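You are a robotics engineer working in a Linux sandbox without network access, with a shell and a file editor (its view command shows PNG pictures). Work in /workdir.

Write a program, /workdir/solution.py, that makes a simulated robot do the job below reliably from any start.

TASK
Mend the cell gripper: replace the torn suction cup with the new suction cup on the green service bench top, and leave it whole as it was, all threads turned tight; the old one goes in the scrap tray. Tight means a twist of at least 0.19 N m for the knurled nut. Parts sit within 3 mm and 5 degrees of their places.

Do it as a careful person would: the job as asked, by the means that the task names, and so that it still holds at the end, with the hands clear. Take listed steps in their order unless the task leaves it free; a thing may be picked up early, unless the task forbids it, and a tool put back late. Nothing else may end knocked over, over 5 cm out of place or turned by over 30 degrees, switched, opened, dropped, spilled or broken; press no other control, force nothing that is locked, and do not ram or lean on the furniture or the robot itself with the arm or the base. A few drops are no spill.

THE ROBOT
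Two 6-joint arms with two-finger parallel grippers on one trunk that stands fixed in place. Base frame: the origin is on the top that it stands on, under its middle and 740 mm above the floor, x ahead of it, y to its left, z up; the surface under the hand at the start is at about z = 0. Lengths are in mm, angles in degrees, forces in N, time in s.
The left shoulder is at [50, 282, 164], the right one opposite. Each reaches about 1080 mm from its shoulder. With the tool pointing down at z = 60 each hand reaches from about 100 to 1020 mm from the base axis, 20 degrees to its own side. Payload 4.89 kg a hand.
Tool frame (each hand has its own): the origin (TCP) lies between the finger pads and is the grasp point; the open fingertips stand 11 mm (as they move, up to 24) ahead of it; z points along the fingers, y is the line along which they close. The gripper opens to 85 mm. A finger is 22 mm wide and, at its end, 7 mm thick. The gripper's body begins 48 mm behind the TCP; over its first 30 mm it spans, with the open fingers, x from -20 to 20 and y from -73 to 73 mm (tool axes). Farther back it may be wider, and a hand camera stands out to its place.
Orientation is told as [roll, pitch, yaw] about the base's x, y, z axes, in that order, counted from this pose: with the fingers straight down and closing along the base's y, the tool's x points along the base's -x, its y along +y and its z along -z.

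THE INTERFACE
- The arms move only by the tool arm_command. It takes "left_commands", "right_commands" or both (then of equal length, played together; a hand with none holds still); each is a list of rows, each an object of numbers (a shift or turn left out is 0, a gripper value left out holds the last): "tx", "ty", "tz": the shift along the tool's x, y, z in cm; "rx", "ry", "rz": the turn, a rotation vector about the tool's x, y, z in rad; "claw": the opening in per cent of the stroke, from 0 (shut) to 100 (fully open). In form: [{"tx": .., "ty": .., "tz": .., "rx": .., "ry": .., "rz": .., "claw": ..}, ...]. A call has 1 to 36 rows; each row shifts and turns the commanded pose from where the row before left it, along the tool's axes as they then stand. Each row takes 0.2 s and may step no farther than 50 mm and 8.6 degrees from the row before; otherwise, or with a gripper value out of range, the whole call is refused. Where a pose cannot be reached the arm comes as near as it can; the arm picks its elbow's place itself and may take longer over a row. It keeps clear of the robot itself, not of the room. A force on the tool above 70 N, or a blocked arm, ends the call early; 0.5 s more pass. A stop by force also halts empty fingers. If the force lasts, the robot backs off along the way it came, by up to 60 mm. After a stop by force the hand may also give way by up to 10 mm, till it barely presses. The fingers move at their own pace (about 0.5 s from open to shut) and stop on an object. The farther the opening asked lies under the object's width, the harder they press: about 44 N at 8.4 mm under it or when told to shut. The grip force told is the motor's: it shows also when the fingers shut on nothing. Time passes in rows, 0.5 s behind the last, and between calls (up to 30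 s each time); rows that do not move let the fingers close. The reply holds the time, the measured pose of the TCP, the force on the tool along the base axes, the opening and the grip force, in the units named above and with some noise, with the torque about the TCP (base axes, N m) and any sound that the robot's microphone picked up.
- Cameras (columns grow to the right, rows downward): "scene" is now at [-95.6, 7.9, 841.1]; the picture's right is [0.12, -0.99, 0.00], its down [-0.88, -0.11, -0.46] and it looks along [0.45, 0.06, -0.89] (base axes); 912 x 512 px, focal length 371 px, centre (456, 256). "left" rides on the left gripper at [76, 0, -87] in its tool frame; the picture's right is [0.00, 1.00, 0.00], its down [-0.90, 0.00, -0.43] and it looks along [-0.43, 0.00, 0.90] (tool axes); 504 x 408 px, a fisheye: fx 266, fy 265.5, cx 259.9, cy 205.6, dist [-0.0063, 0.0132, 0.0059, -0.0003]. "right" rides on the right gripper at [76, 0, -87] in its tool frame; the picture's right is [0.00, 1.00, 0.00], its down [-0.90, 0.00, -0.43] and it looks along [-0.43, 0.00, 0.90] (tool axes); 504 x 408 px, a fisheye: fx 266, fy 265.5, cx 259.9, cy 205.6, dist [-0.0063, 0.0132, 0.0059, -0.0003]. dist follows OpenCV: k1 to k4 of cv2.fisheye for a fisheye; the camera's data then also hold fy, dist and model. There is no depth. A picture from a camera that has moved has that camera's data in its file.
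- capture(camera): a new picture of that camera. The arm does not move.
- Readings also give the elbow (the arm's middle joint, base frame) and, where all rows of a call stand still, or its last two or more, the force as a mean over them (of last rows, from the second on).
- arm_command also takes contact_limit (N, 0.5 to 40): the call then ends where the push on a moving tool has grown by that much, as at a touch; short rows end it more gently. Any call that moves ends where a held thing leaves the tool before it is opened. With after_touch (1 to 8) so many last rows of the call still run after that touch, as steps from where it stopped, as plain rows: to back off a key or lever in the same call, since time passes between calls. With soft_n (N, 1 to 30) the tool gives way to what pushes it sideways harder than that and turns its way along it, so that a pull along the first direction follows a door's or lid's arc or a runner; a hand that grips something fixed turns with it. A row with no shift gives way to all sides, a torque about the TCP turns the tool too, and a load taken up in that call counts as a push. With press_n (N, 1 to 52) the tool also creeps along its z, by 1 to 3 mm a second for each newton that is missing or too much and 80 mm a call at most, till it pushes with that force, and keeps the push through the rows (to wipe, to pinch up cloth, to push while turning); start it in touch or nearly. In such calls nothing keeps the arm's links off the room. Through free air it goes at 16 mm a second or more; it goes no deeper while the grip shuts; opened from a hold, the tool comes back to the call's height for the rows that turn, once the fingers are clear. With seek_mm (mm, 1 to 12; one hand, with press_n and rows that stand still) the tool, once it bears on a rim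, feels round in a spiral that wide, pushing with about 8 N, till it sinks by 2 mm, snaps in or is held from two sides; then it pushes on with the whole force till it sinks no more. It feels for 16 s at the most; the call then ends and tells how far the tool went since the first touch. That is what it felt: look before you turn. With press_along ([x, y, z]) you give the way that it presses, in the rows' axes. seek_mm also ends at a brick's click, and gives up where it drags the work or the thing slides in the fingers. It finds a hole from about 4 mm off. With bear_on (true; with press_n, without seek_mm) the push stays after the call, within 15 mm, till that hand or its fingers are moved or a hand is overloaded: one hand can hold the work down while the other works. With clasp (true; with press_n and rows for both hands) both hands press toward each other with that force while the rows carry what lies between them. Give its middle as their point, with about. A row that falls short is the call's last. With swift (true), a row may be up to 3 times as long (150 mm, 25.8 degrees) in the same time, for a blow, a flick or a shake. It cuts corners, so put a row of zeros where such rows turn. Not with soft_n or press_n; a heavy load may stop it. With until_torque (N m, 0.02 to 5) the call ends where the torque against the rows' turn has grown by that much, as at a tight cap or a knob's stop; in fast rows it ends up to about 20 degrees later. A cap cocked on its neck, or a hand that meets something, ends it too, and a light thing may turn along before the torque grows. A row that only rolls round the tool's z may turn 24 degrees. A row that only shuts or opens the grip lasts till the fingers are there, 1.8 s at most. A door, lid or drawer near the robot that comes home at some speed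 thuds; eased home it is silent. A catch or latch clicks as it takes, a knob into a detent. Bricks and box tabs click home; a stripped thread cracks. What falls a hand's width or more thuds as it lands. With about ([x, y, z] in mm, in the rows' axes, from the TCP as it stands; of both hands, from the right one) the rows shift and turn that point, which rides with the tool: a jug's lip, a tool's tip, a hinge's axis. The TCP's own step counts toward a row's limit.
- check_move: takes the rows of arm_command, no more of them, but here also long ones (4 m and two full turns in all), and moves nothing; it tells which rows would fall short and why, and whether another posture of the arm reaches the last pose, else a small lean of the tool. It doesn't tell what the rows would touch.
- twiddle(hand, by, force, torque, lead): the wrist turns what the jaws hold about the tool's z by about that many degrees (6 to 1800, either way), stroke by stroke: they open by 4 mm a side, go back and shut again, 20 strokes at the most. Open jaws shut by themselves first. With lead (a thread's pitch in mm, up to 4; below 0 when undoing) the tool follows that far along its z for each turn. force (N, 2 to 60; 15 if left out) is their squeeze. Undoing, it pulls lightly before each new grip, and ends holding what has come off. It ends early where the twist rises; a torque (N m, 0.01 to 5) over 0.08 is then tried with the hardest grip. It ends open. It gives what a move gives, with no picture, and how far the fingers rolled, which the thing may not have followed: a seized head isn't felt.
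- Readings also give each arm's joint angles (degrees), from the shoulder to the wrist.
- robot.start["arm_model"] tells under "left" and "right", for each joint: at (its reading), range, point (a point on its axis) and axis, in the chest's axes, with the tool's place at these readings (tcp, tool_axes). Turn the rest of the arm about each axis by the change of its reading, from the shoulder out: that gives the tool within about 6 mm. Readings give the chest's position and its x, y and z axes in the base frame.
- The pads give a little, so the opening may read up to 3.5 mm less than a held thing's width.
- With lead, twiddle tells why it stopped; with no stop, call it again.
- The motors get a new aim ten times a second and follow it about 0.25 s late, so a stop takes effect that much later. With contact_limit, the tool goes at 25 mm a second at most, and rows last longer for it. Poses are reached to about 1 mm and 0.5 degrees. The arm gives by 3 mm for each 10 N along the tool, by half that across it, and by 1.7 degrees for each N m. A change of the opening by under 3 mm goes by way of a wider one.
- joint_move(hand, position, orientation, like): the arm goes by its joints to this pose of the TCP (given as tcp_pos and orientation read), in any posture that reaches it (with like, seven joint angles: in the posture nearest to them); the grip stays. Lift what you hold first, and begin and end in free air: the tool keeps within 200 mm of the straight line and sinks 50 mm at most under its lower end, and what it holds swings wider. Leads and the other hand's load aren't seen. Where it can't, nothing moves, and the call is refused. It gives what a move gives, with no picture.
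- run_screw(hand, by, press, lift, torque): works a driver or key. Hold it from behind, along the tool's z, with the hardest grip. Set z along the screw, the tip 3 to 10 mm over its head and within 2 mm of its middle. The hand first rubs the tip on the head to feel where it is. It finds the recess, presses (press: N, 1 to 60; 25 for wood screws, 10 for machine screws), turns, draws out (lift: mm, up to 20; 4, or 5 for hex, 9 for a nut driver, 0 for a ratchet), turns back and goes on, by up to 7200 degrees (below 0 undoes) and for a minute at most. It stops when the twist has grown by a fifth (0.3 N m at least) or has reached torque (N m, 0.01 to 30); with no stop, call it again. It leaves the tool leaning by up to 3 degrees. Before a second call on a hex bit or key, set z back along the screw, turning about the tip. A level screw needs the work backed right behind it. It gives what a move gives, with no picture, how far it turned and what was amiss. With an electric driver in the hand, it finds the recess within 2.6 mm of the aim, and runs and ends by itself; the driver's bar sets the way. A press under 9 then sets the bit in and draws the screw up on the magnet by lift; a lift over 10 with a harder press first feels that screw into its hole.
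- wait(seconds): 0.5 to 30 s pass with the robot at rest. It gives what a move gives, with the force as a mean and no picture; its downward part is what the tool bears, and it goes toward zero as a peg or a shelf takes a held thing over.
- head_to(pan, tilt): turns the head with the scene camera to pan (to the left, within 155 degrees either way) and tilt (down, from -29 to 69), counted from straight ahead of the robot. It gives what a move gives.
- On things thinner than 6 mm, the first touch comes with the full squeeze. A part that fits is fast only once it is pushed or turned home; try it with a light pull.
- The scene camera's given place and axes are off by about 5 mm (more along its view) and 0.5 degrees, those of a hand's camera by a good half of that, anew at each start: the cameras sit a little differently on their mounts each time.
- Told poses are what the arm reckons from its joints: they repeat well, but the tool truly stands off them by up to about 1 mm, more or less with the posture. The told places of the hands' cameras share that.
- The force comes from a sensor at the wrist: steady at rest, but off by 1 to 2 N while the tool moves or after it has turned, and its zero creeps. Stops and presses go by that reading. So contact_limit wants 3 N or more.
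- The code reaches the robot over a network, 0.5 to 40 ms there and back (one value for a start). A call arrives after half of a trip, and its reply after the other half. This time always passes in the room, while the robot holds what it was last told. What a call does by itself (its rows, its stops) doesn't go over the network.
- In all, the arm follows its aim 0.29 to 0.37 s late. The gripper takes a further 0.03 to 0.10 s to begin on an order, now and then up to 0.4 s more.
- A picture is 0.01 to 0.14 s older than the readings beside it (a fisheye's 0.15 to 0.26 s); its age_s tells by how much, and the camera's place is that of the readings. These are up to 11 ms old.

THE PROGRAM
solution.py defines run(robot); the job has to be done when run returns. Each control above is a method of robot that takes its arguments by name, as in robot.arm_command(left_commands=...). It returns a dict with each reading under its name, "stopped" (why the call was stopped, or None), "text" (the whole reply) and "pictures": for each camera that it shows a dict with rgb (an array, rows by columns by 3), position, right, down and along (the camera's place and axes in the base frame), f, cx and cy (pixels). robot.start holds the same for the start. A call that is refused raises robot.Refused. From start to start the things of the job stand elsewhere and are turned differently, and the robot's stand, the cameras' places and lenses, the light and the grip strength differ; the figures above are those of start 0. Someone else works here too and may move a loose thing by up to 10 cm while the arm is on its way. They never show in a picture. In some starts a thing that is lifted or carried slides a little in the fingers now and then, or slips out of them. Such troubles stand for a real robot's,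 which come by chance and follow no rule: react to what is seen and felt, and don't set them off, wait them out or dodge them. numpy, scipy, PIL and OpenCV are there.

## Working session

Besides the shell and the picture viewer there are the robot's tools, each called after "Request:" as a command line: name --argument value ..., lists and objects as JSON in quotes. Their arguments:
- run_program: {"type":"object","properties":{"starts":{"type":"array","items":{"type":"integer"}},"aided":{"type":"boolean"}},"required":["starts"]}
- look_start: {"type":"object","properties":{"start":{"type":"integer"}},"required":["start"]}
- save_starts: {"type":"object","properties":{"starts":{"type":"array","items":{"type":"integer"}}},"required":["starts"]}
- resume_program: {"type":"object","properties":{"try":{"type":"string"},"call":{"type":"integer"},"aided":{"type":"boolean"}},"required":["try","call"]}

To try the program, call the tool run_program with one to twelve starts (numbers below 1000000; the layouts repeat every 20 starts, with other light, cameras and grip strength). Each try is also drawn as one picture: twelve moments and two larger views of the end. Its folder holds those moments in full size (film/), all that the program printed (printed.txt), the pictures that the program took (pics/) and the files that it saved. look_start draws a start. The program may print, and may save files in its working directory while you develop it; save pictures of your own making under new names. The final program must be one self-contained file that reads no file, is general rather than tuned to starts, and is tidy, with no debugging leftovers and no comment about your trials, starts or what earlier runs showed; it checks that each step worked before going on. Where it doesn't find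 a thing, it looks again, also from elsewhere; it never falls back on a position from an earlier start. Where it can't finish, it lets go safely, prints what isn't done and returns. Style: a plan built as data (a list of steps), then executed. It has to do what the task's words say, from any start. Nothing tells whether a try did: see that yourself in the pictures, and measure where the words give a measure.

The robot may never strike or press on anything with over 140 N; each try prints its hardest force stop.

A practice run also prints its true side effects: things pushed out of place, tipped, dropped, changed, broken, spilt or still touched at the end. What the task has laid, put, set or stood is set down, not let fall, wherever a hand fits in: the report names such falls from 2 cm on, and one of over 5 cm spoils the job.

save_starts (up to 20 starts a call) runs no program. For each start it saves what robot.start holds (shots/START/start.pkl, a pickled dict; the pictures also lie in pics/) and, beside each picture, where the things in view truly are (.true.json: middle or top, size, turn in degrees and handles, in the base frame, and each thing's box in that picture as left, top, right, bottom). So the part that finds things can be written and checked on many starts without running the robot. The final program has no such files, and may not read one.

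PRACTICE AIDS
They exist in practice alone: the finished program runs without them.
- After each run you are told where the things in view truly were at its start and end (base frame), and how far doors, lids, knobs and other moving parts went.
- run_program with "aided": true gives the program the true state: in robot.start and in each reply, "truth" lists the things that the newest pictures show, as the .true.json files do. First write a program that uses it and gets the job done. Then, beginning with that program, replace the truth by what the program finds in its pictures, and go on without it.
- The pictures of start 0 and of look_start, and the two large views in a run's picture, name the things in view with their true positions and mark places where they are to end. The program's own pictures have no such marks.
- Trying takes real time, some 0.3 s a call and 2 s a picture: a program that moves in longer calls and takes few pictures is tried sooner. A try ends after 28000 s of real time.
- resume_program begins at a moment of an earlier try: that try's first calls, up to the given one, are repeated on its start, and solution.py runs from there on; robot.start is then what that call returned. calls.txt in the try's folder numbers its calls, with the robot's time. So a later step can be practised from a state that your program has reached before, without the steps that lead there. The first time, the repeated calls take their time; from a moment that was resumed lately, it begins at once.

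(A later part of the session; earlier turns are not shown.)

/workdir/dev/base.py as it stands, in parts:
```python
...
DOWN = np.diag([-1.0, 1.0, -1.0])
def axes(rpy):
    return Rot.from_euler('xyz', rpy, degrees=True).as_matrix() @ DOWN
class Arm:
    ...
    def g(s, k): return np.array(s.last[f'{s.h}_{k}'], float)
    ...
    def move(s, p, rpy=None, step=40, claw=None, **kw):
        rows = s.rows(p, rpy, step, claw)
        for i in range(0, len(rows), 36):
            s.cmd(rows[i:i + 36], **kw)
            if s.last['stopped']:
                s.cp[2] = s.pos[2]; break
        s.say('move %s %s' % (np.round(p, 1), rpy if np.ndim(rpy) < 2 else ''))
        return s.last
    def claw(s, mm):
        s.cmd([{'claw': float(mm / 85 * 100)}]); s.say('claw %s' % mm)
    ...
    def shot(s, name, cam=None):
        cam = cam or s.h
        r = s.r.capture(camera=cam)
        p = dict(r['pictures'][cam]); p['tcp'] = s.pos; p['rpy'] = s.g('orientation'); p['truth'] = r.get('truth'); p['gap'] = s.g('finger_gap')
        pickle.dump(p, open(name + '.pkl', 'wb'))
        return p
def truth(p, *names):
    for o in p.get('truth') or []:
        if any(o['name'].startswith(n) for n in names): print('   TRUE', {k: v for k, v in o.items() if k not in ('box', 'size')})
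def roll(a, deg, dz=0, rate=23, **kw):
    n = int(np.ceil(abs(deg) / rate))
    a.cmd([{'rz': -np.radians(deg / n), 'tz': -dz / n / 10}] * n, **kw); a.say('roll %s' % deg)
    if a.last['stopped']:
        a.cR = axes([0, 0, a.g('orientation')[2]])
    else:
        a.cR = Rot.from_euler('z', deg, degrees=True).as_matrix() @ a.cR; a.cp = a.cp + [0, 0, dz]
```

Request:
run_program --starts '[0]' --aided true

```text
start 0: the program ran to its end; ended at 163 s after 169 calls; force stops 0; side effects: grip nut is still touched; picture: runs/008_start0/film.png
truly, at the start (base frame, mm): suction cup middle [368.0, 59.0, 90.0], turned -90.0 degrees; suction cup middle [368.0, 80.0, 90.0], turned -90.0 degrees; suction cup middle [263.0, -11.0, 26.0], turned -177.0 degrees; suction cup middle [368.0, -37.0, 90.0], turned -90.0 degrees; retaining plate middle [368.0, 21.0, 98.0], turned -90.0 degrees; knurled nut middle [368.0, 21.0, 115.0], turned -90.0 degrees; torn suction cup middle [368.0, -17.0, 90.0], turned -90.0 degrees; grip scrap top [379.0, -137.0, 4.0], turned -99.0 degrees; scrap tray middle [379.0, -137.0, 18.0], turned -99.0 degrees
truly, at the end (base frame, mm): suction cup middle [368.0, 59.0, 90.0], turned -90.0 degrees; suction cup middle [368.0, 79.0, 90.0], turned -90.0 degrees; suction cup middle [263.0, -11.0, 26.0], turned -177.0 degrees; suction cup middle [368.0, -37.0, 90.0], turned -90.0 degrees; retaining plate middle [368.0, 21.0, 98.0], turned -90.0 degrees; knurled nut middle [368.0, 21.0, 115.0], turned -91.0 degrees; torn suction cup middle [368.0, -17.0, 90.0], turned -90.0 degrees; grip scrap top [379.0, -137.0, 4.0], turned -99.0 degrees; scrap tray middle [379.0, -137.0, 18.0], turned -99.0 degrees
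10 [-0.01 -0.01] 39.7
roll -1  []     yaw 86.2 Tz 0.000 [0. 0.] 39.2
roll -1  []     yaw 85.3 Tz -0.005 [ 0.   -0.01] 39.7
roll -1  []     yaw 84.4 Tz -0.005 [-0.01  0.  ] 38.9
   TRUE {'name': 'knurled nut', 'centre': [368.0, 21.0, 115.0], 'yaw': -95.0, 'tilt': 0, 'foot_top_z': [108.0, 123.0]}
roll -2  []     yaw 82.3 Tz -0.010 [-0.01 -0.01] 39.5
roll -2  []     yaw 80.1 Tz -0.010 [-0.01 -0.01] 39.0
roll -2  []     yaw 78.2 Tz 0.000 [ 0.01 -0.01] 39.8
roll -2  []     yaw 76.2 Tz 0.010 [0.01 0.01] 39.1
roll -2  []     yaw 74.3 Tz 0.005 [0.01 0.  ] 39.2
roll -2  []     yaw 72.2 Tz 0.020 [0.03 0.01] 38.9
roll -2  []     yaw 70.2 Tz -0.025 [ 0.   -0.05] 38.9
roll -2  []     yaw 68.2 Tz 0.035 [0.04 0.03] 39.1
   TRUE {'name': 'knurled nut', 'centre': [368.0, 21.0, 115.0], 'yaw': -111.0, 'tilt': 0, 'foot_top_z': [108.0, 123.0]}
roll -5  []     yaw 63.1 Tz 0.015 [ 0.06 -0.03] 39.2
roll -5  []     yaw 58.2 Tz 0.020 [ 0.08 -0.04] 39.4
roll -5  []     yaw 53.3 Tz -0.055 [-0.05 -0.06] 39.2
roll -5  []     yaw 48.0 Tz 0.035 [ 0.12 -0.05] 39.1
   TRUE {'name': 'knurled nut', 'centre': [368.0, 21.0, 115.0], 'yaw': -131.0, 'tilt': 0, 'foot_top_z': [108.0, 123.0]}
claw 36  []     yaw 48.0 Tz -0.040 [-0.04 -0.04 -0.04 -0.04] 0.1
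   TRUE {'name': 'knurled nut', 'centre': [368.0, 21.0, 115.0], 'yaw': -131.0, 'tilt': 0, 'foot_top_z': [108.0, 123.0]}
claw 16  []     yaw 48.0 Tz -0.068 [-0.05 -0.06 -0.08 -0.08] 39.4
roll 1  []     yaw 49.0 Tz -0.075 [-0.12 -0.03] 38.9
roll 1  []     yaw 50.0 Tz 0.015 [0.01 0.02] 39.7
roll 1  []     yaw 50.9 Tz 0.015 [0.   0.03] 39.4
roll 1  []     yaw 52.0 Tz -0.005 [-0.04  0.03] 38.8
roll 1  []     yaw 53.0 Tz -0.045 [ 0.   -0.09] 38.6
roll 1  []     yaw 53.9 Tz -0.070 [-0.13 -0.01] 38.6
roll 1  []     yaw 54.9 Tz -0.055 [-0.01 -0.1 ] 38.2
roll 1  []     yaw 55.9 Tz -0.060 [-0.08 -0.04] 39.2
   TRUE {'name': 'knurled nut', 'centre': [368.0, 21.0, 115.0], 'yaw': -123.0, 'tilt': 0, 'foot_top_z': [108.0, 123.0]}
roll 4  []     yaw 59.9 Tz -0.105 [-0.1  -0.11] 39.1
roll 4  []     yaw 63.7 Tz -0.100 [-0.09 -0.11] 39.8
roll 4  []     yaw 68.1 Tz -0.075 [-0.11 -0.04] 38.6
roll 4  []     yaw 72.1 Tz -0.105 [-0.11 -0.1 ] 38.7
roll 4  []     yaw 76.1 Tz -0.035 [-0.05 -0.02] 38.9
roll 4  []     yaw 80.1 Tz -0.050 [-0.06 -0.04] 38.2
roll 4  []     yaw 84.0 Tz -0.050 [-0.06 -0.04] 38.8
roll 4  []     yaw 88.2 Tz -0.065 [-0.1  -0.03] 38.4
   TRUE {'name': 'knurled nut', 'centre': [368.0, 21.0, 115.0], 'yaw': -91.0, 'tilt': 0, 'foot_top_z': [108.0, 123.0]}
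```

```bash
cd /workdir; cd $(ls -d runs/* | tail -1); head -22 printed.txt
```

```text
move [368.   21.2 170. ] [0, 0, 90]  [] move [368.   21.2 135. ] [0, 0, 90]  []     yaw 89.8 Tz -0.053 [-0.05 -0.05 -0.05 -0.06] 0.1
claw 16  []     yaw 89.8 Tz -0.057 [-0.06 -0.06 -0.06 -0.05] 39.5
roll 0.5  []     yaw 90.2 Tz -0.080 [-0.08 -0.08] 39.2
roll 0.5  []     yaw 90.8 Tz -0.075 [-0.08 -0.07] 39.7
roll 0.5  []     yaw 91.3 Tz -0.085 [-0.08 -0.09] 39.7
roll 0.5  []     yaw 91.7 Tz -0.080 [-0.08 -0.08] 39.5
roll 28  []     yaw 119.8 Tz -0.085 [-0.1  -0.08 -0.08 -0.08] 39.6
roll -20  []     yaw 100.2 Tz -0.028 [-0.02 -0.03 -0.03 -0.03] 39.0
roll -2  []     yaw 98.2 Tz -0.030 [-0.03 -0.03] 39.9
roll -2  []     yaw 96.2 Tz -0.020 [-0.02 -0.02] 39.2
roll -2  []     yaw 94.2 Tz -0.035 [-0.03 -0.04] 39.5
roll -2  []     yaw 92.3 Tz -0.010 [-0.01 -0.01] 39.4
roll -1  []     yaw 91.3 Tz -0.020 [-0.02 -0.02] 39.3
roll -1  []     yaw 90.1 Tz -0.030 [-0.03 -0.03] 39.9
roll -1  []     yaw 89.1 Tz -0.010 [-0.01 -0.01] 38.8
roll -1  []     yaw 88.2 Tz -0.015 [-0.01 -0.02] 39.3
roll -1  []     yaw 87.2 Tz -0.010 [-0.01 -0.01] 39.7
roll -1  []     yaw 86.2 Tz 0.000 [0. 0.] 39.2
roll -1  []     yaw 85.3 Tz -0.005 [ 0.   -0.01] 39.7
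roll -1  []     yaw 84.4 Tz -0.005 [-0.01  0.  ] 38.9
   TRUE {'name': 'knurled nut', 'centre': [368.0, 21.0, 115.0], 'yaw': -95.0, 'tilt': 0, 'foot_top_z': [108.0, 123.0]}
roll -2  []     yaw 82.3 Tz -0.010 [-0.01 -0.01] 39.5
```

```bash
cd /workdir; cat > dev/e8.py <<'EOF'
def run(robot):
    np.set_printoptions(suppress=True)
    a = Arm(robot, 'right'); a.cR = axes([0, 0, 0])
    a.say = lambda t: print(t, a.last['time'], a.g('orientation')[2], a.g('force'), a.g('ft_torque')[2], a.g('gripper_force'), [x[:100] for x in a.last['text'].split('\n') if not x.startswith(('time', 'left', 'right', 'chest', 'head'))], [o['yaw'] for o in a.last['truth'] if o['name'] == 'knurled nut'])
    c = np.array([368., 21.2, 0]); Y = [0, 0, 180]
    a.move(c + [0, 0, 170], [0, 0, 0], claw=36); roll(a, 180)
    a.move(c + [0, 0, 135], Y, claw=36, step=10)
    for T in (0.1, 0.15, 0.2, 0.25, 0.3, 0.4, 0.5, 0.6, 0.8, 1.0):
        a.claw(0)
        roll(a, -140, rate=4, until_torque=T); print('T', T)
        truth(a.shot('a'), 'knurled')
        a.claw(34)
        roll(a, 180 - a.g('orientation')[2] % 360 + 0.01)
EOF
cat dev/base.py dev/e8.py > solution.py
```

```text
(no output)
```

Request:
run_program --starts '[0]' --aided true

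```text
start 0: the program ran to its end; ended at 89 s after 53 calls; force stops 0; side effects: none; picture: runs/009_start0/film.png
truly, at the start (base frame, mm): suction cup middle [368.0, 59.0, 90.0], turned -90.0 degrees; suction cup middle [368.0, 80.0, 90.0], turned -90.0 degrees; suction cup middle [263.0, -11.0, 26.0], turned -177.0 degrees; suction cup middle [368.0, -37.0, 90.0], turned -90.0 degrees; retaining plate middle [368.0, 21.0, 98.0], turned -90.0 degrees; knurled nut middle [368.0, 21.0, 115.0], turned -90.0 degrees; torn suction cup middle [368.0, -17.0, 90.0], turned -90.0 degrees; grip scrap top [379.0, -137.0, 4.0], turned -99.0 degrees; scrap tray middle [379.0, -137.0, 18.0], turned -99.0 degrees
truly, at the end (base frame, mm): suction cup middle [368.0, 59.0, 90.0], turned -90.0 degrees; suction cup middle [368.0, 79.0, 90.0], turned -90.0 degrees; suction cup middle [263.0, -11.0, 26.0], turned -177.0 degrees; suction cup middle [368.0, -37.0, 90.0], turned -90.0 degrees; retaining plate middle [368.0, 21.0, 98.0], turned -90.0 degrees; knurled nut middle [368.0, 21.0, 115.0], turned -167.0 degrees; torn suction cup middle [368.0, -17.0, 90.0], turned -90.0 degrees; grip scrap top [379.0, -137.0, 4.0], turned -99.0 degrees; scrap tray middle [379.0, -137.0, 18.0], turned -99.0 degrees
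-0.6 -1.9  1.7] -0.05 43.9 [] [-128.0]
roll -140 29.0 163.7 [ 0.1  0.3 -0.1] -0.17 44.1 ['stopped in row 5 (right hand): the torque grew by the amount asked; the commanded pose is now the me'] [-145.0]
T 0.3
   TRUE {'name': 'knurled nut', 'centre': [368.0, 21.0, 115.0], 'yaw': -145.0, 'tilt': 0, 'foot_top_z': [108.0, 123.0]}
claw 34 30.1 164.3 [ 0.3  0.9 -0.1] 0.0 0.0 [] [-145.0]
roll 15.709999999999988 31.0 179.9 [ 0.5  0.3 -0.4] 0.0 0.0 [] [-145.0]
claw 0 32.1 179.9 [-0.4  1.3 -0.3] 0.03 43.3 [] [-145.0]
roll -140 33.9 168.3 [-0.4  0.3  0.1] -0.33 43.9 ['stopped in row 4 (right hand): the torque grew by the amount asked; the commanded pose is now the me'] [-146.0]
T 0.4
   TRUE {'name': 'knurled nut', 'centre': [368.0, 21.0, 115.0], 'yaw': -146.0, 'tilt': 0, 'foot_top_z': [108.0, 123.0]}
claw 34 35.1 169.0 [0.3 0.6 0.3] 0.0 0.0 [] [-146.0]
roll 11.01 36.0 -179.9 [ 1.1  0.2 -0.4] 0.0 0.1 [] [-146.0]
claw 0 37.0 -179.9 [0.5 1.2 0.2] 0.01 43.1 [] [-146.0]
roll -140 40.1 157.8 [-0.8 -0.1 -0.2] -0.21 44.2 ['stopped in row 7 (right hand): the torque grew by the amount asked; the commanded pose is now the me'] [-155.0]
T 0.5
   TRUE {'name': 'knurled nut', 'centre': [368.0, 21.0, 115.0], 'yaw': -155.0, 'tilt': 0, 'foot_top_z': [108.0, 123.0]}
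claw 34 41.2 158.4 [0.1 0.1 0.3] 0.01 0.1 [] [-155.0]
roll 21.609999999999996 42.1 179.9 [ 0.2 -0.1  0.5] 0.0 0.0 [] [-155.0]
claw 0 43.2 179.9 [0.9 1.2 0. ] -0.01 44.2 [] [-155.0]
roll -140 54.5 40.3 [-1.8 -5.4  0.5] 0.28 43.6 [] [-163.0]
T 0.6
   TRUE {'name': 'knurled nut', 'centre': [368.0, 21.0, 115.0], 'yaw': -163.0, 'tilt': 0, 'foot_top_z': [108.0, 123.0]}
claw 34 55.6 39.8 [-1.9 -5.8  1.1] 0.07 0.0 [] [-163.0]
roll 140.20999999999998 57.7 -179.7 [-0.2  0.   0. ] 0.01 0.1 [] [-163.0]
claw 0 58.8 -179.6 [-0.4 -1.8  1.6] 0.03 43.9 [] [-163.0]
roll -140 70.2 40.3 [-2.2 -5.   1.6] 0.19 43.9 [] [-166.0]
T 0.8
   TRUE {'name': 'knurled nut', 'centre': [368.0, 21.0, 115.0], 'yaw': -166.0, 'tilt': 0, 'foot_top_z': [108.0, 123.0]}
claw 34 72.3 40.3 [-1.7 -4.7  1.4] 0.05 0.0 [] [-166.0]
roll 139.70999999999998 74.3 179.8 [-0.1  0.2 -0.1] -0.02 0.0 [] [-166.0]
claw 0 75.4 179.8 [-1.6 -2.1  2.7] -0.05 43.8 [] [-166.0]
roll -140 85.5 40.4 [-1.5 -5.2  0.7] 0.37 44.1 [] [-167.0]
T 1.0
   TRUE {'name': 'knurled nut', 'centre': [368.0, 21.0, 115.0], 'yaw': -167.0, 'tilt': 0, 'foot_top_z': [108.0, 123.0]}
claw 34 86.9 39.9 [-1.7 -4.8  0.8] 0.06 0.1 [] [-167.0]
roll 140.10999999999999 89.0 -179.9 [-0.2  0.2 -1. ] 0.0 0.1 [] [-167.0]
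```

```bash
cd /workdir; cd $(ls -d runs/* | tail -1); head -32 printed.txt
```

```text
move [368.   21.2 170. ] [0, 0, 0] 2.5 0.0 [ 0.6  0.4 -0.1] 0.01 0.0 [] [-90.0]
roll 180 4.8 -179.8 [ 3.1  7.  -1.5] -0.08 0.1 [] [-90.0]
move [368.   21.2 135. ] [0, 0, 180] 6.3 -179.8 [ 3.1  8.3 -1.4] -0.08 0.2 [] [-90.0]
claw 0 7.4 -179.8 [ 2.8  7.8 -0.7] -0.1 44.2 [] [-90.0]
roll -140 8.4 177.9 [ 0.2  0.1 -0.3] -0.09 44.0 ['stopped in row 3 (right hand): the torque grew by the amount asked; the commanded pose is now the me'] [-92.0]
T 0.1
   TRUE {'name': 'knurled nut', 'centre': [368.0, 21.0, 115.0], 'yaw': -92.0, 'tilt': 0, 'foot_top_z': [108.0, 123.0]}
claw 34 9.5 178.3 [0.1 0.2 0.3] 0.0 0.1 [] [-92.0]
roll 1.7099999999999886 10.4 180.0 [-0.1 -0.2  0.2] -0.01 0.1 [] [-92.0]
claw 0 11.4 180.0 [ 0.7 -0.4  0.4] -0.02 43.7 [] [-92.0]
roll -140 13.1 169.5 [-0.4 -0.2  0.5] -0.11 43.5 ['stopped in row 4 (right hand): the torque grew by the amount asked; the commanded pose is now the me'] [-103.0]
T 0.15
   TRUE {'name': 'knurled nut', 'centre': [368.0, 21.0, 115.0], 'yaw': -103.0, 'tilt': 0, 'foot_top_z': [108.0, 123.0]}
claw 34 14.2 170.1 [-0.1  0.1 -0.2] 0.02 0.1 [] [-102.0]
roll 9.910000000000005 15.2 179.8 [ 0.   0.4 -0.4] 0.01 0.0 [] [-102.0]
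claw 0 16.3 179.9 [0.  0.9 0.3] 0.02 44.3 [] [-102.0]
roll -140 19.0 162.1 [-0.1 -0.3  0.2] -0.19 43.9 ['stopped in row 5 (right hand): the torque grew by the amount asked; the commanded pose is now the me'] [-120.0]
T 0.2
   TRUE {'name': 'knurled nut', 'centre': [368.0, 21.0, 115.0], 'yaw': -120.0, 'tilt': 0, 'foot_top_z': [108.0, 123.0]}
claw 34 20.1 162.7 [-0.5 -0.3 -0.4] -0.01 0.1 [] [-120.0]
roll 17.310000000000013 21.0 179.9 [ 0.2 -0.3  0.1] 0.0 0.0 [] [-120.0]
claw 0 22.1 179.9 [0.  0.  0.5] -0.01 43.9 [] [-120.0]
roll -140 23.4 172.0 [-0.4  1.7  0.6] -0.23 44.0 ['stopped in row 3 (right hand): the torque grew by the amount asked; the commanded pose is now the me'] [-128.0]
T 0.25
   TRUE {'name': 'knurled nut', 'centre': [368.0, 21.0, 115.0], 'yaw': -128.0, 'tilt': 0, 'foot_top_z': [108.0, 123.0]}
claw 34 24.5 172.7 [0.1 0.2 0.4] 0.0 0.1 [] [-128.0]
roll 7.310000000000011 25.4 179.9 [ 0.2 -0.5  0. ] 0.0 0.0 [] [-128.0]
claw 0 26.5 180.0 [-0.6 -1.9  1.7] -0.05 43.9 [] [-128.0]
roll -140 29.0 163.7 [ 0.1  0.3 -0.1] -0.17 44.1 ['stopped in row 5 (right hand): the torque grew by the amount asked; the commanded pose is now the me'] [-145.0]
T 0.3
   TRUE {'name': 'knurled nut', 'centre': [368.0, 21.0, 115.0], 'yaw': -145.0, 'tilt': 0, 'foot_top_z': [108.0, 123.0]}
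claw 34 30.1 164.3 [ 0.3  0.9 -0.1] 0.0 0.0 [] [-145.0]
```

```bash
cd /workdir; cat > dev/e9.py <<'EOF'
def run(robot):
    np.set_printoptions(suppress=True)
    a = Arm(robot, 'right'); a.cR = axes([0, 0, 0])
    l = Arm(robot, 'left')
    T = lambda n, r=None: [o for o in (r or a.last)['truth'] if o['name'] == n]
    c = np.array(T('knurled nut')[0]['centre']) * [1, 1, 0]
    def new(r=None):
        return [o for o in T('suction cup', r) if abs(o['centre'][0] - c[0]) > 2 or abs(o['centre'][2] - 90) > 1]
    def go(p, yaw, **kw):
        y0 = np.degrees(Rot.from_matrix(a.cR @ DOWN).as_euler('xyz')[2]); y0 = (y0 + 135) % 360 - 135
        if abs(yaw - y0) > 10: roll(a, yaw - y0)
        a.move(p, [0, 0, yaw], **kw)
    def shot(n):
        a.last = robot.wait(seconds=0.5)
        p = a.shot(n); print('   NEW', n, [(np.round(np.array(o['centre']) - a.pos, 1), o['centre'], o['tilt'], o['yaw']) for o in new(p)], [o['centre'] for o in T('scrap tray', p)])
        return p
    cup = np.array(new()[0]['centre']) * [1, 1, 0]
    l.move([430, 400, 400])
    go(c + [60, 0, 330], 0); shot('s0')
    for k, yaw in enumerate((0, -90, 180, 90)):
        u = np.array([np.cos(np.radians(yaw)), np.sin(np.radians(yaw)), 0])
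        go(c + 30 * u + [0, 0, 160], yaw)
        if k == 3: a.shot('quick')
        shot('v%d' % k)
    d = np.array([c[0], np.clip(cup[1], c[1] - 60, c[1] + 170), 0]) - cup
    yaw = (np.degrees(np.arctan2(d[1], d[0])) + 130) % 360 - 130; yaw = np.clip(yaw, -100, 195)
    go(cup + [0, 0, 170], yaw, claw=45); p = shot('c0')
    cup = np.array(new(p)[0]['centre']) * [1, 1, 0]
    go(cup + [0, 0, 170], yaw, claw=45)
    go(cup + [0, 0, 95], yaw); p = shot('c1')
    cup2 = np.array(new(p)[0]['centre']) * [1, 1, 0]
    if np.linalg.norm(cup2 - cup) > 3: return
    go(cup + [0, 0, 54], yaw, step=10, claw=30); shot('c2')
    a.claw(0); shot('c3')
    go(cup + [0, 0, 185], yaw); shot('c4')
    go(c + [0, -38, 185], 90); shot('c5')
    go(cup + [0, 0, 185], yaw); shot('c6')
    go(cup + [0, 0, 70], yaw); shot('c7')
EOF
cat dev/base.py dev/e9.py > solution.py
```

```text
(no output)
```

Request:
run_program --starts '[1,2,3,4,6,7,9,12,13,15,16,19]' --aided true

```text
start 1: the program ran to its end; ended at 46 s after 48 calls; force stops 0; side effects: grip cup is still touched; picture: runs/010_start1/film.png
truly, at the start (base frame, mm): suction cup middle [318.0, 9.0, 90.0], turned -90.0 degrees; suction cup middle [318.0, 30.0, 90.0], turned -90.0 degrees; suction cup middle [419.0, 74.0, 26.0], turned 137.0 degrees; suction cup middle [318.0, -87.0, 90.0], turned -90.0 degrees; retaining plate middle [318.0, -29.0, 98.0], turned -90.0 degrees; knurled nut middle [318.0, -29.0, 115.0], turned -90.0 degrees; torn suction cup middle [318.0, -67.0, 90.0], turned -90.0 degrees; grip scrap top [358.0, -178.0, 4.0], turned 106.0 degrees; scrap tray middle [358.0, -178.0, 18.0], turned 106.0 degrees
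truly, at the end (base frame, mm): suction cup middle [318.0, 9.0, 90.0], turned -90.0 degrees; suction cup middle [318.0, 30.0, 90.0], turned -90.0 degrees; suction cup middle [419.0, 75.0, 43.0], turned 137.0 degrees; suction cup middle [318.0, -87.0, 90.0], turned -90.0 degrees; retaining plate middle [318.0, -29.0, 98.0], turned -90.0 degrees; knurled nut middle [318.0, -29.0, 115.0], turned -90.0 degrees; torn suction cup middle [318.0, -67.0, 90.0], turned -90.0 degrees; grip scrap top [358.0, -178.0, 4.0], turned 106.0 degrees; scrap tray middle [358.0, -178.0, 18.0], turned 106.0 degrees; battery cell middle [304.0, 461.0, 37.0], turned 107.0 degrees; battery cell middle [304.0, 493.0, 37.0], turned 40.0 degrees; battery cell middle [304.0, 525.0, 37.0], turned -27.0 degrees; battery cell middle [240.0, 461.0, 37.0], turned 65.0 degrees; battery cell middle [304.0, 557.0, 37.0], turned -94.0 degrees; battery cell middle [240.0, 493.0, 37.0], turned -2.0 degrees; battery cell middle [304.0, 589.0, 37.0], turned -161.0 degrees
, 18.0]]
roll 90.0 -> t 22.2 [317.6   1.5 159.4] [   0.    -0.1 -179.7] F [ 0.2 -1.1  2. ] T [ 0.16 -0.09  0.  ] gap 85.2 0.1  
move [419.  74. 170.] [0, 0, np.float64(180.0)] -> t 23.7 [418.   74.8 169.6] [   0.1   -0.2 -179.9] F [-0.4 -1.1  2.1] T [ 0.16 -0.16 -0.01] gap 45.2 0.0  
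   NEW c0 [(array([   1.3,   -0.7, -143.6]), [419.0, 74.0, 26.0], 0, 137.0)] [[358.0, -178.0, 18.0]]
move [419.  74. 170.] [0, 0, np.float64(180.0)] -> t 25.6 [417.7  74.7 169.6] [   0.    -0.1 -179.9] F [ 0.  -1.5  2. ] T [ 0.23 -0.11  0.  ] gap 45.2 0.1  
move [419.  74.  95.] [0, 0, np.float64(180.0)] -> t 26.7 [418.5  74.4  94.5] [   0.1   -0.1 -179.9] F [ 0.4 -1.1  2.3] T [ 0.17 -0.05  0.01] gap 45.2 0.1  
   NEW c1 [(array([  0.6,  -0.5, -68.8]), [419.0, 74.0, 26.0], 0, 137.0)] [[358.0, -178.0, 18.0]]
move [419.  74.  54.] [0, 0, np.float64(180.0)] -> t 29.4 [418.5  74.4  53.6] [   0.    -0.1 -179.9] F [ 0.3 -1.   2.5] T [ 0.16 -0.07  0.01] gap 30.0 0.0  
   NEW c2 [(array([  0.5,  -0.4, -27.5]), [419.0, 74.0, 26.0], 0, 137.0)] [[358.0, -178.0, 18.0]]
claw 0 -> t 31.5 [418.5  74.4  53.5] [   0.    -0.1 -179.9] F [ 0.5 -1.3  2.4] T [ 0.18 -0.02  0.02] gap 12.8 40.7  
   NEW c3 [(array([  0.5,   0.6, -27.5]), [419.0, 75.0, 26.0], 1, 137.0)] [[358.0, -178.0, 18.0]]
move [419.  74. 185.] [0, 0, np.float64(180.0)] -> t 34.0 [418.3  74.4 185.1] [   0.    -0.1 -179.9] F [ 0.4 -1.3  1.6] T [ 0.21 -0.04  0.  ] gap 12.8 40.4  
   NEW c4 [(array([  0.6,  -0.4, -27.9]), [419.0, 74.0, 157.0], 0, 138.0)] [[358.0, -178.0, 18.0]]
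roll -90.0 -> t 36.5 [418.4  74.3 184.5] [ 0.  -0.1 90.1] F [ 0.1 -0.6  1.1] T [ 0.09 -0.06  0.01] gap 12.8 40.7  
move [318. -67. 185.] [0, 0, 90] -> t 38.2 [317.5 -66.5 184.4] [ 0.  -0.1 90.2] F [-0.2 -0.3  1.3] T [ 0.06 -0.08  0.  ] gap 12.8 41.1  
   NEW c5 [(array([ -0.6,  -0.7, -27.4]), [317.0, -67.0, 157.0], 0, 48.0)] [[358.0, -178.0, 18.0]]
roll 90.0 -> t 40.8 [317.6 -66.1 184.9] [  0.   -0.1 179.8] F [ 0.3 -1.4  1.9] T [ 0.21 -0.07  0.  ] gap 12.8 40.9  
move [419.  74. 185.] [0, 0, np.float64(180.0)] -> t 42.5 [418.3  74.9 185. ] [  0.1  -0.1 179.8] F [-0.1 -1.4  1.9] T [ 0.21 -0.13  0.01] gap 12.8 40.9  
   NEW c6 [(array([  0.8,   0.2, -27.8]), [419.0, 75.0, 157.0], 0, 137.0)] [[358.0, -178.0, 18.0]]
move [419.  74.  70.] [0, 0, np.float64(180.0)] -> t 44.8 [418.7  75.1  70.4] [  0.   -0.1 179.8] F [ 0.3 -0.9  1.9] T [ 0.14 -0.07  0.02] gap 12.8 41.6  
   NEW c7 [(array([  0.5,   0. , -27.3]), [419.0, 75.0, 43.0], 0, 137.0)] [[358.0, -178.0, 18.0]]

start 2: the program ran to its end; ended at 45 s after 48 calls; force stops 0; side effects: grip cup is still touched; picture: runs/010_start2/film.png
truly, at the start (base frame, mm): suction cup middle [268.0, 9.0, 90.0], turned -90.0 degrees; suction cup middle [268.0, 30.0, 90.0], turned -90.0 degrees; suction cup middle [306.0, 134.0, 26.0], turned 30.0 degrees; suction cup middle [268.0, -87.0, 90.0], turned -90.0 degrees; retaining plate middle [268.0, -29.0, 98.0], turned -90.0 degrees; knurled nut middle [268.0, -29.0, 115.0], turned -90.0 degrees; torn suction cup middle [268.0, -67.0, 90.0], turned -90.0 degrees; grip scrap top [267.0, -185.0, 4.0], turned 17.0 degrees; scrap tray middle [267.0, -185.0, 18.0], turned 17.0 degrees
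truly, at the end (base frame, mm): suction cup middle [268.0, 9.0, 90.0], turned -90.0 degrees; suction cup middle [268.0, 30.0, 90.0], turned -90.0 degrees; suction cup middle [305.0, 134.0, 42.0], turned 29.0 degrees; suction cup middle [268.0, -87.0, 90.0], turned -90.0 degrees; retaining plate middle [268.0, -29.0, 98.0], turned -90.0 degrees; knurled nut middle [268.0, -29.0, 115.0], turned -90.0 degrees; torn suction cup middle [268.0, -67.0, 90.0], turned -90.0 degrees; grip scrap top [267.0, -185.0, 4.0], turned 17.0 degrees; scrap tray middle [267.0, -185.0, 18.0], turned 17.0 degrees; battery cell middle [254.0, 461.0, 37.0], turned 107.0 degrees; battery cell middle [190.0, 461.0, 37.0], turned 65.0 degrees; battery cell middle [254.0, 493.0, 37.0], turned 40.0 degrees; battery cell middle [190.0, 493.0, 37.0], turned -2.0 degrees; battery cell middle [254.0, 525.0, 37.0], turned -27.0 degrees; battery cell middle [190.0, 525.0, 37.0], turned -69.0 degrees; cell tray middle [238.0, 541.0, 12.0], turned -90.0 degrees
]
roll 90.0 -> t 21.6 [267.2   0.9 160. ] [   0.     0.  -179.6] F [-9.8  5.4  2.4] T [-0.84 -1.36 -0.05] gap 85.1 0.1  
move [306. 134. 170.] [0, 0, np.float64(180.0)] -> t 23.1 [305.9 134.  169.8] [   0.2   -0.1 -179.8] F [-10.1   5.5   2.8] T [-0.84 -1.42 -0.05] gap 45.1 0.0  
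   NEW c0 [(array([   0. ,    0.4, -144. ]), [306.0, 134.0, 26.0], 0, 30.0)] [[267.0, -185.0, 18.0]]
move [306. 134. 170.] [0, 0, np.float64(180.0)] -> t 24.9 [305.9 133.6 170. ] [   0.     0.  -179.8] F [-9.9  5.6  2.3] T [-0.85 -1.38 -0.04] gap 45.1 0.0  
move [306. 134.  95.] [0, 0, np.float64(180.0)] -> t 25.9 [306.  134.1  94.7] [   0.     0.  -179.8] F [-10.4   5.6   2.5] T [-0.84 -1.46 -0.03] gap 45.1 0.0  
   NEW c1 [(array([  0.,   0., -69.]), [306.0, 134.0, 26.0], 0, 30.0)] [[267.0, -185.0, 18.0]]
move [306. 134.  54.] [0, 0, np.float64(180.0)] -> t 28.6 [306.  133.8  53.7] [   0.     0.  -179.8] F [-9.9  5.4  2.5] T [-0.82 -1.39 -0.05] gap 30.1 0.1  
   NEW c2 [(array([  0. ,   0.2, -27.9]), [306.0, 134.0, 26.0], 0, 30.0)] [[267.0, -185.0, 18.0]]
claw 0 -> t 30.6 [306.  133.8  54. ] [   0.     0.  -179.8] F [-9.8  5.7  3. ] T [-0.89 -1.37 -0.03] gap 12.8 39.2  
   NEW c3 [(array([  0. ,   0.2, -28. ]), [306.0, 134.0, 26.0], 0, 30.0)] [[267.0, -185.0, 18.0]]
move [306. 134. 185.] [0, 0, np.float64(180.0)] -> t 33.1 [305.7 133.5 185.1] [   0.     0.  -179.8] F [-9.8  5.9  1.9] T [-0.9  -1.37 -0.06] gap 12.8 38.9  
   NEW c4 [(array([  0.2,   0.4, -27.7]), [306.0, 134.0, 157.0], 0, 30.0)] [[267.0, -185.0, 18.0]]
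roll -90.0 -> t 35.5 [305.7 133.4 184.7] [-0.1 -0.1 90.3] F [-7.2  3.8  1.1] T [-0.59 -1.01 -0.03] gap 12.8 38.5  
move [268. -67. 185.] [0, 0, 90] -> t 37.4 [267.6 -67.5 184.7] [-0.1 -0.1 90.3] F [-7.3  4.1  1.4] T [-0.64 -1.   -0.05] gap 12.8 38.8  
   NEW c5 [(array([  0.1,   1. , -27.9]), [268.0, -66.0, 157.0], 0, -60.0)] [[267.0, -185.0, 18.0]]
roll 90.0 -> t 39.8 [267.9 -67.1 184.4] [  0.   0. 180.] F [-9.8  5.7  2.3] T [-0.87 -1.38 -0.05] gap 12.8 39.1  
move [306. 134. 185.] [0, 0, np.float64(180.0)] -> t 41.6 [305.1 134.1 185.1] [  0.    0.  179.8] F [-10.    5.3   2. ] T [-0.81 -1.39 -0.05] gap 12.8 38.4  
   NEW c6 [(array([ -0.2,   0.4, -28.1]), [305.0, 134.0, 157.0], 0, 29.0)] [[267.0, -185.0, 18.0]]
move [306. 134.  70.] [0, 0, np.float64(180.0)] -> t 43.9 [305.7 134.   69.7] [  0.    0.  179.8] F [-10.    6.    2.5] T [-0.91 -1.4  -0.06] gap 12.8 38.2  
   NEW c7 [(array([ -0.7,   0.1, -28.1]), [305.0, 134.0, 42.0], 0, 29.0)] [[267.0, -185.0, 18.0]]

start 3: the program ran to its end; ended at 44 s after 48 calls; force stops 0; side effects: grip cup is still touched; picture: runs/010_start3/film.png
truly, at the start (base frame, mm): suction cup middle [318.0, 59.0, 90.0], turned -90.0 degrees; suction cup middle [318.0, 80.0, 90.0], turned -90.0 degrees; suction cup middle [448.0, 38.0, 26.0], turned 108.0 degrees; suction cup middle [318.0, -37.0, 90.0], turned -90.0 degrees; retaining plate middle [318.0, 21.0, 98.0], turned -90.0 degrees; knurled nut middle [318.0, 21.0, 115.0], turned -90.0 degrees; torn suction cup middle [318.0, -17.0, 90.0], turned -90.0 degrees; grip scrap top [318.0, -169.0, 4.0], turned -90.0 degrees; scrap tray middle [318.0, -169.0, 18.0], turned -90.0 degrees
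truly, at the end (base frame, mm): suction cup middle [318.0, 59.0, 90.0], turned -90.0 degrees; suction cup middle [318.0, 80.0, 90.0], turned -90.0 degrees; suction cup middle [448.0, 38.0, 42.0], turned 108.0 degrees; suction cup middle [318.0, -37.0, 90.0], turned -90.0 degrees; retaining plate middle [318.0, 21.0, 98.0], turned -90.0 degrees; knurled nut middle [318.0, 21.0, 115.0], turned -90.0 degrees; torn suction cup middle [318.0, -17.0, 90.0], turned -90.0 degrees; grip scrap top [318.0, -169.0, 4.0], turned -90.0 degrees; scrap tray middle [318.0, -169.0, 18.0], turned -90.0 degrees; battery cell middle [304.0, 511.0, 37.0], turned 107.0 degrees; battery cell middle [304.0, 543.0, 37.0], turned 40.0 degrees; battery cell middle [304.0, 575.0, 37.0], turned -27.0 degrees; battery cell middle [240.0, 511.0, 37.0], turned 65.0 degrees; battery cell middle [240.0, 543.0, 37.0], turned -2.0 degrees; battery cell middle [304.0, 607.0, 37.0], turned -94.0 degrees; battery cell middle [240.0, 575.0, 37.0], turned -69.0 degrees
0, -169.0, 18.0]]
roll 90.0 -> t 21.3 [317.7  51.8 160.2] [   0.    -0.1 -179.7] F [-4.6 -1.7 -0.8] T [ 0.13 -0.74  0.  ] gap 85.1 0.1  
move [448.  38. 170.] [0, 0, np.float64(180.0)] -> t 22.7 [447.9  37.8 170.1] [  0.   -0.3 179.8] F [-4.4 -2.3 -1. ] T [ 0.23 -0.71  0.  ] gap 45.2 0.0  
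   NEW c0 [(array([  -0.2,   -0.9, -144. ]), [448.0, 38.0, 26.0], 0, 108.0)] [[318.0, -169.0, 18.0]]
move [448.  38. 170.] [0, 0, np.float64(180.0)] -> t 24.5 [448.2  38.9 170.1] [  0.   -0.1 179.8] F [-4.4 -2.2 -0.4] T [ 0.23 -0.7   0.  ] gap 45.2 0.0  
move [448.  38.  95.] [0, 0, np.float64(180.0)] -> t 25.6 [448.   38.   95.2] [  0.   -0.2 179.8] F [-4.3 -1.9 -0.1] T [ 0.18 -0.7   0.01] gap 45.2 0.0  
   NEW c1 [(array([ -0.1,  -0.1, -69.5]), [448.0, 38.0, 26.0], 0, 108.0)] [[318.0, -169.0, 18.0]]
move [448.  38.  54.] [0, 0, np.float64(180.0)] -> t 28.2 [447.5  38.5  54.3] [  0.   -0.2 179.8] F [-4.3 -2.2 -0.7] T [ 0.24 -0.7   0.02] gap 30.0 0.0  
   NEW c2 [(array([  0.4,  -0.6, -28.4]), [448.0, 38.0, 26.0], 0, 108.0)] [[318.0, -169.0, 18.0]]
claw 0 -> t 30.2 [447.5  38.5  54.5] [  0.   -0.2 179.8] F [-4.2 -2.   0. ] T [ 0.18 -0.67  0.01] gap 12.9 37.3  
   NEW c3 [(array([  0.5,   0.5, -28.5]), [448.0, 39.0, 26.0], 1, 108.0)] [[318.0, -169.0, 18.0]]
move [448.  38. 185.] [0, 0, np.float64(180.0)] -> t 32.7 [447.4  38.1 185.4] [  0.   -0.2 179.8] F [-4.6 -1.8 -1.4] T [ 0.17 -0.72  0.  ] gap 12.9 37.2  
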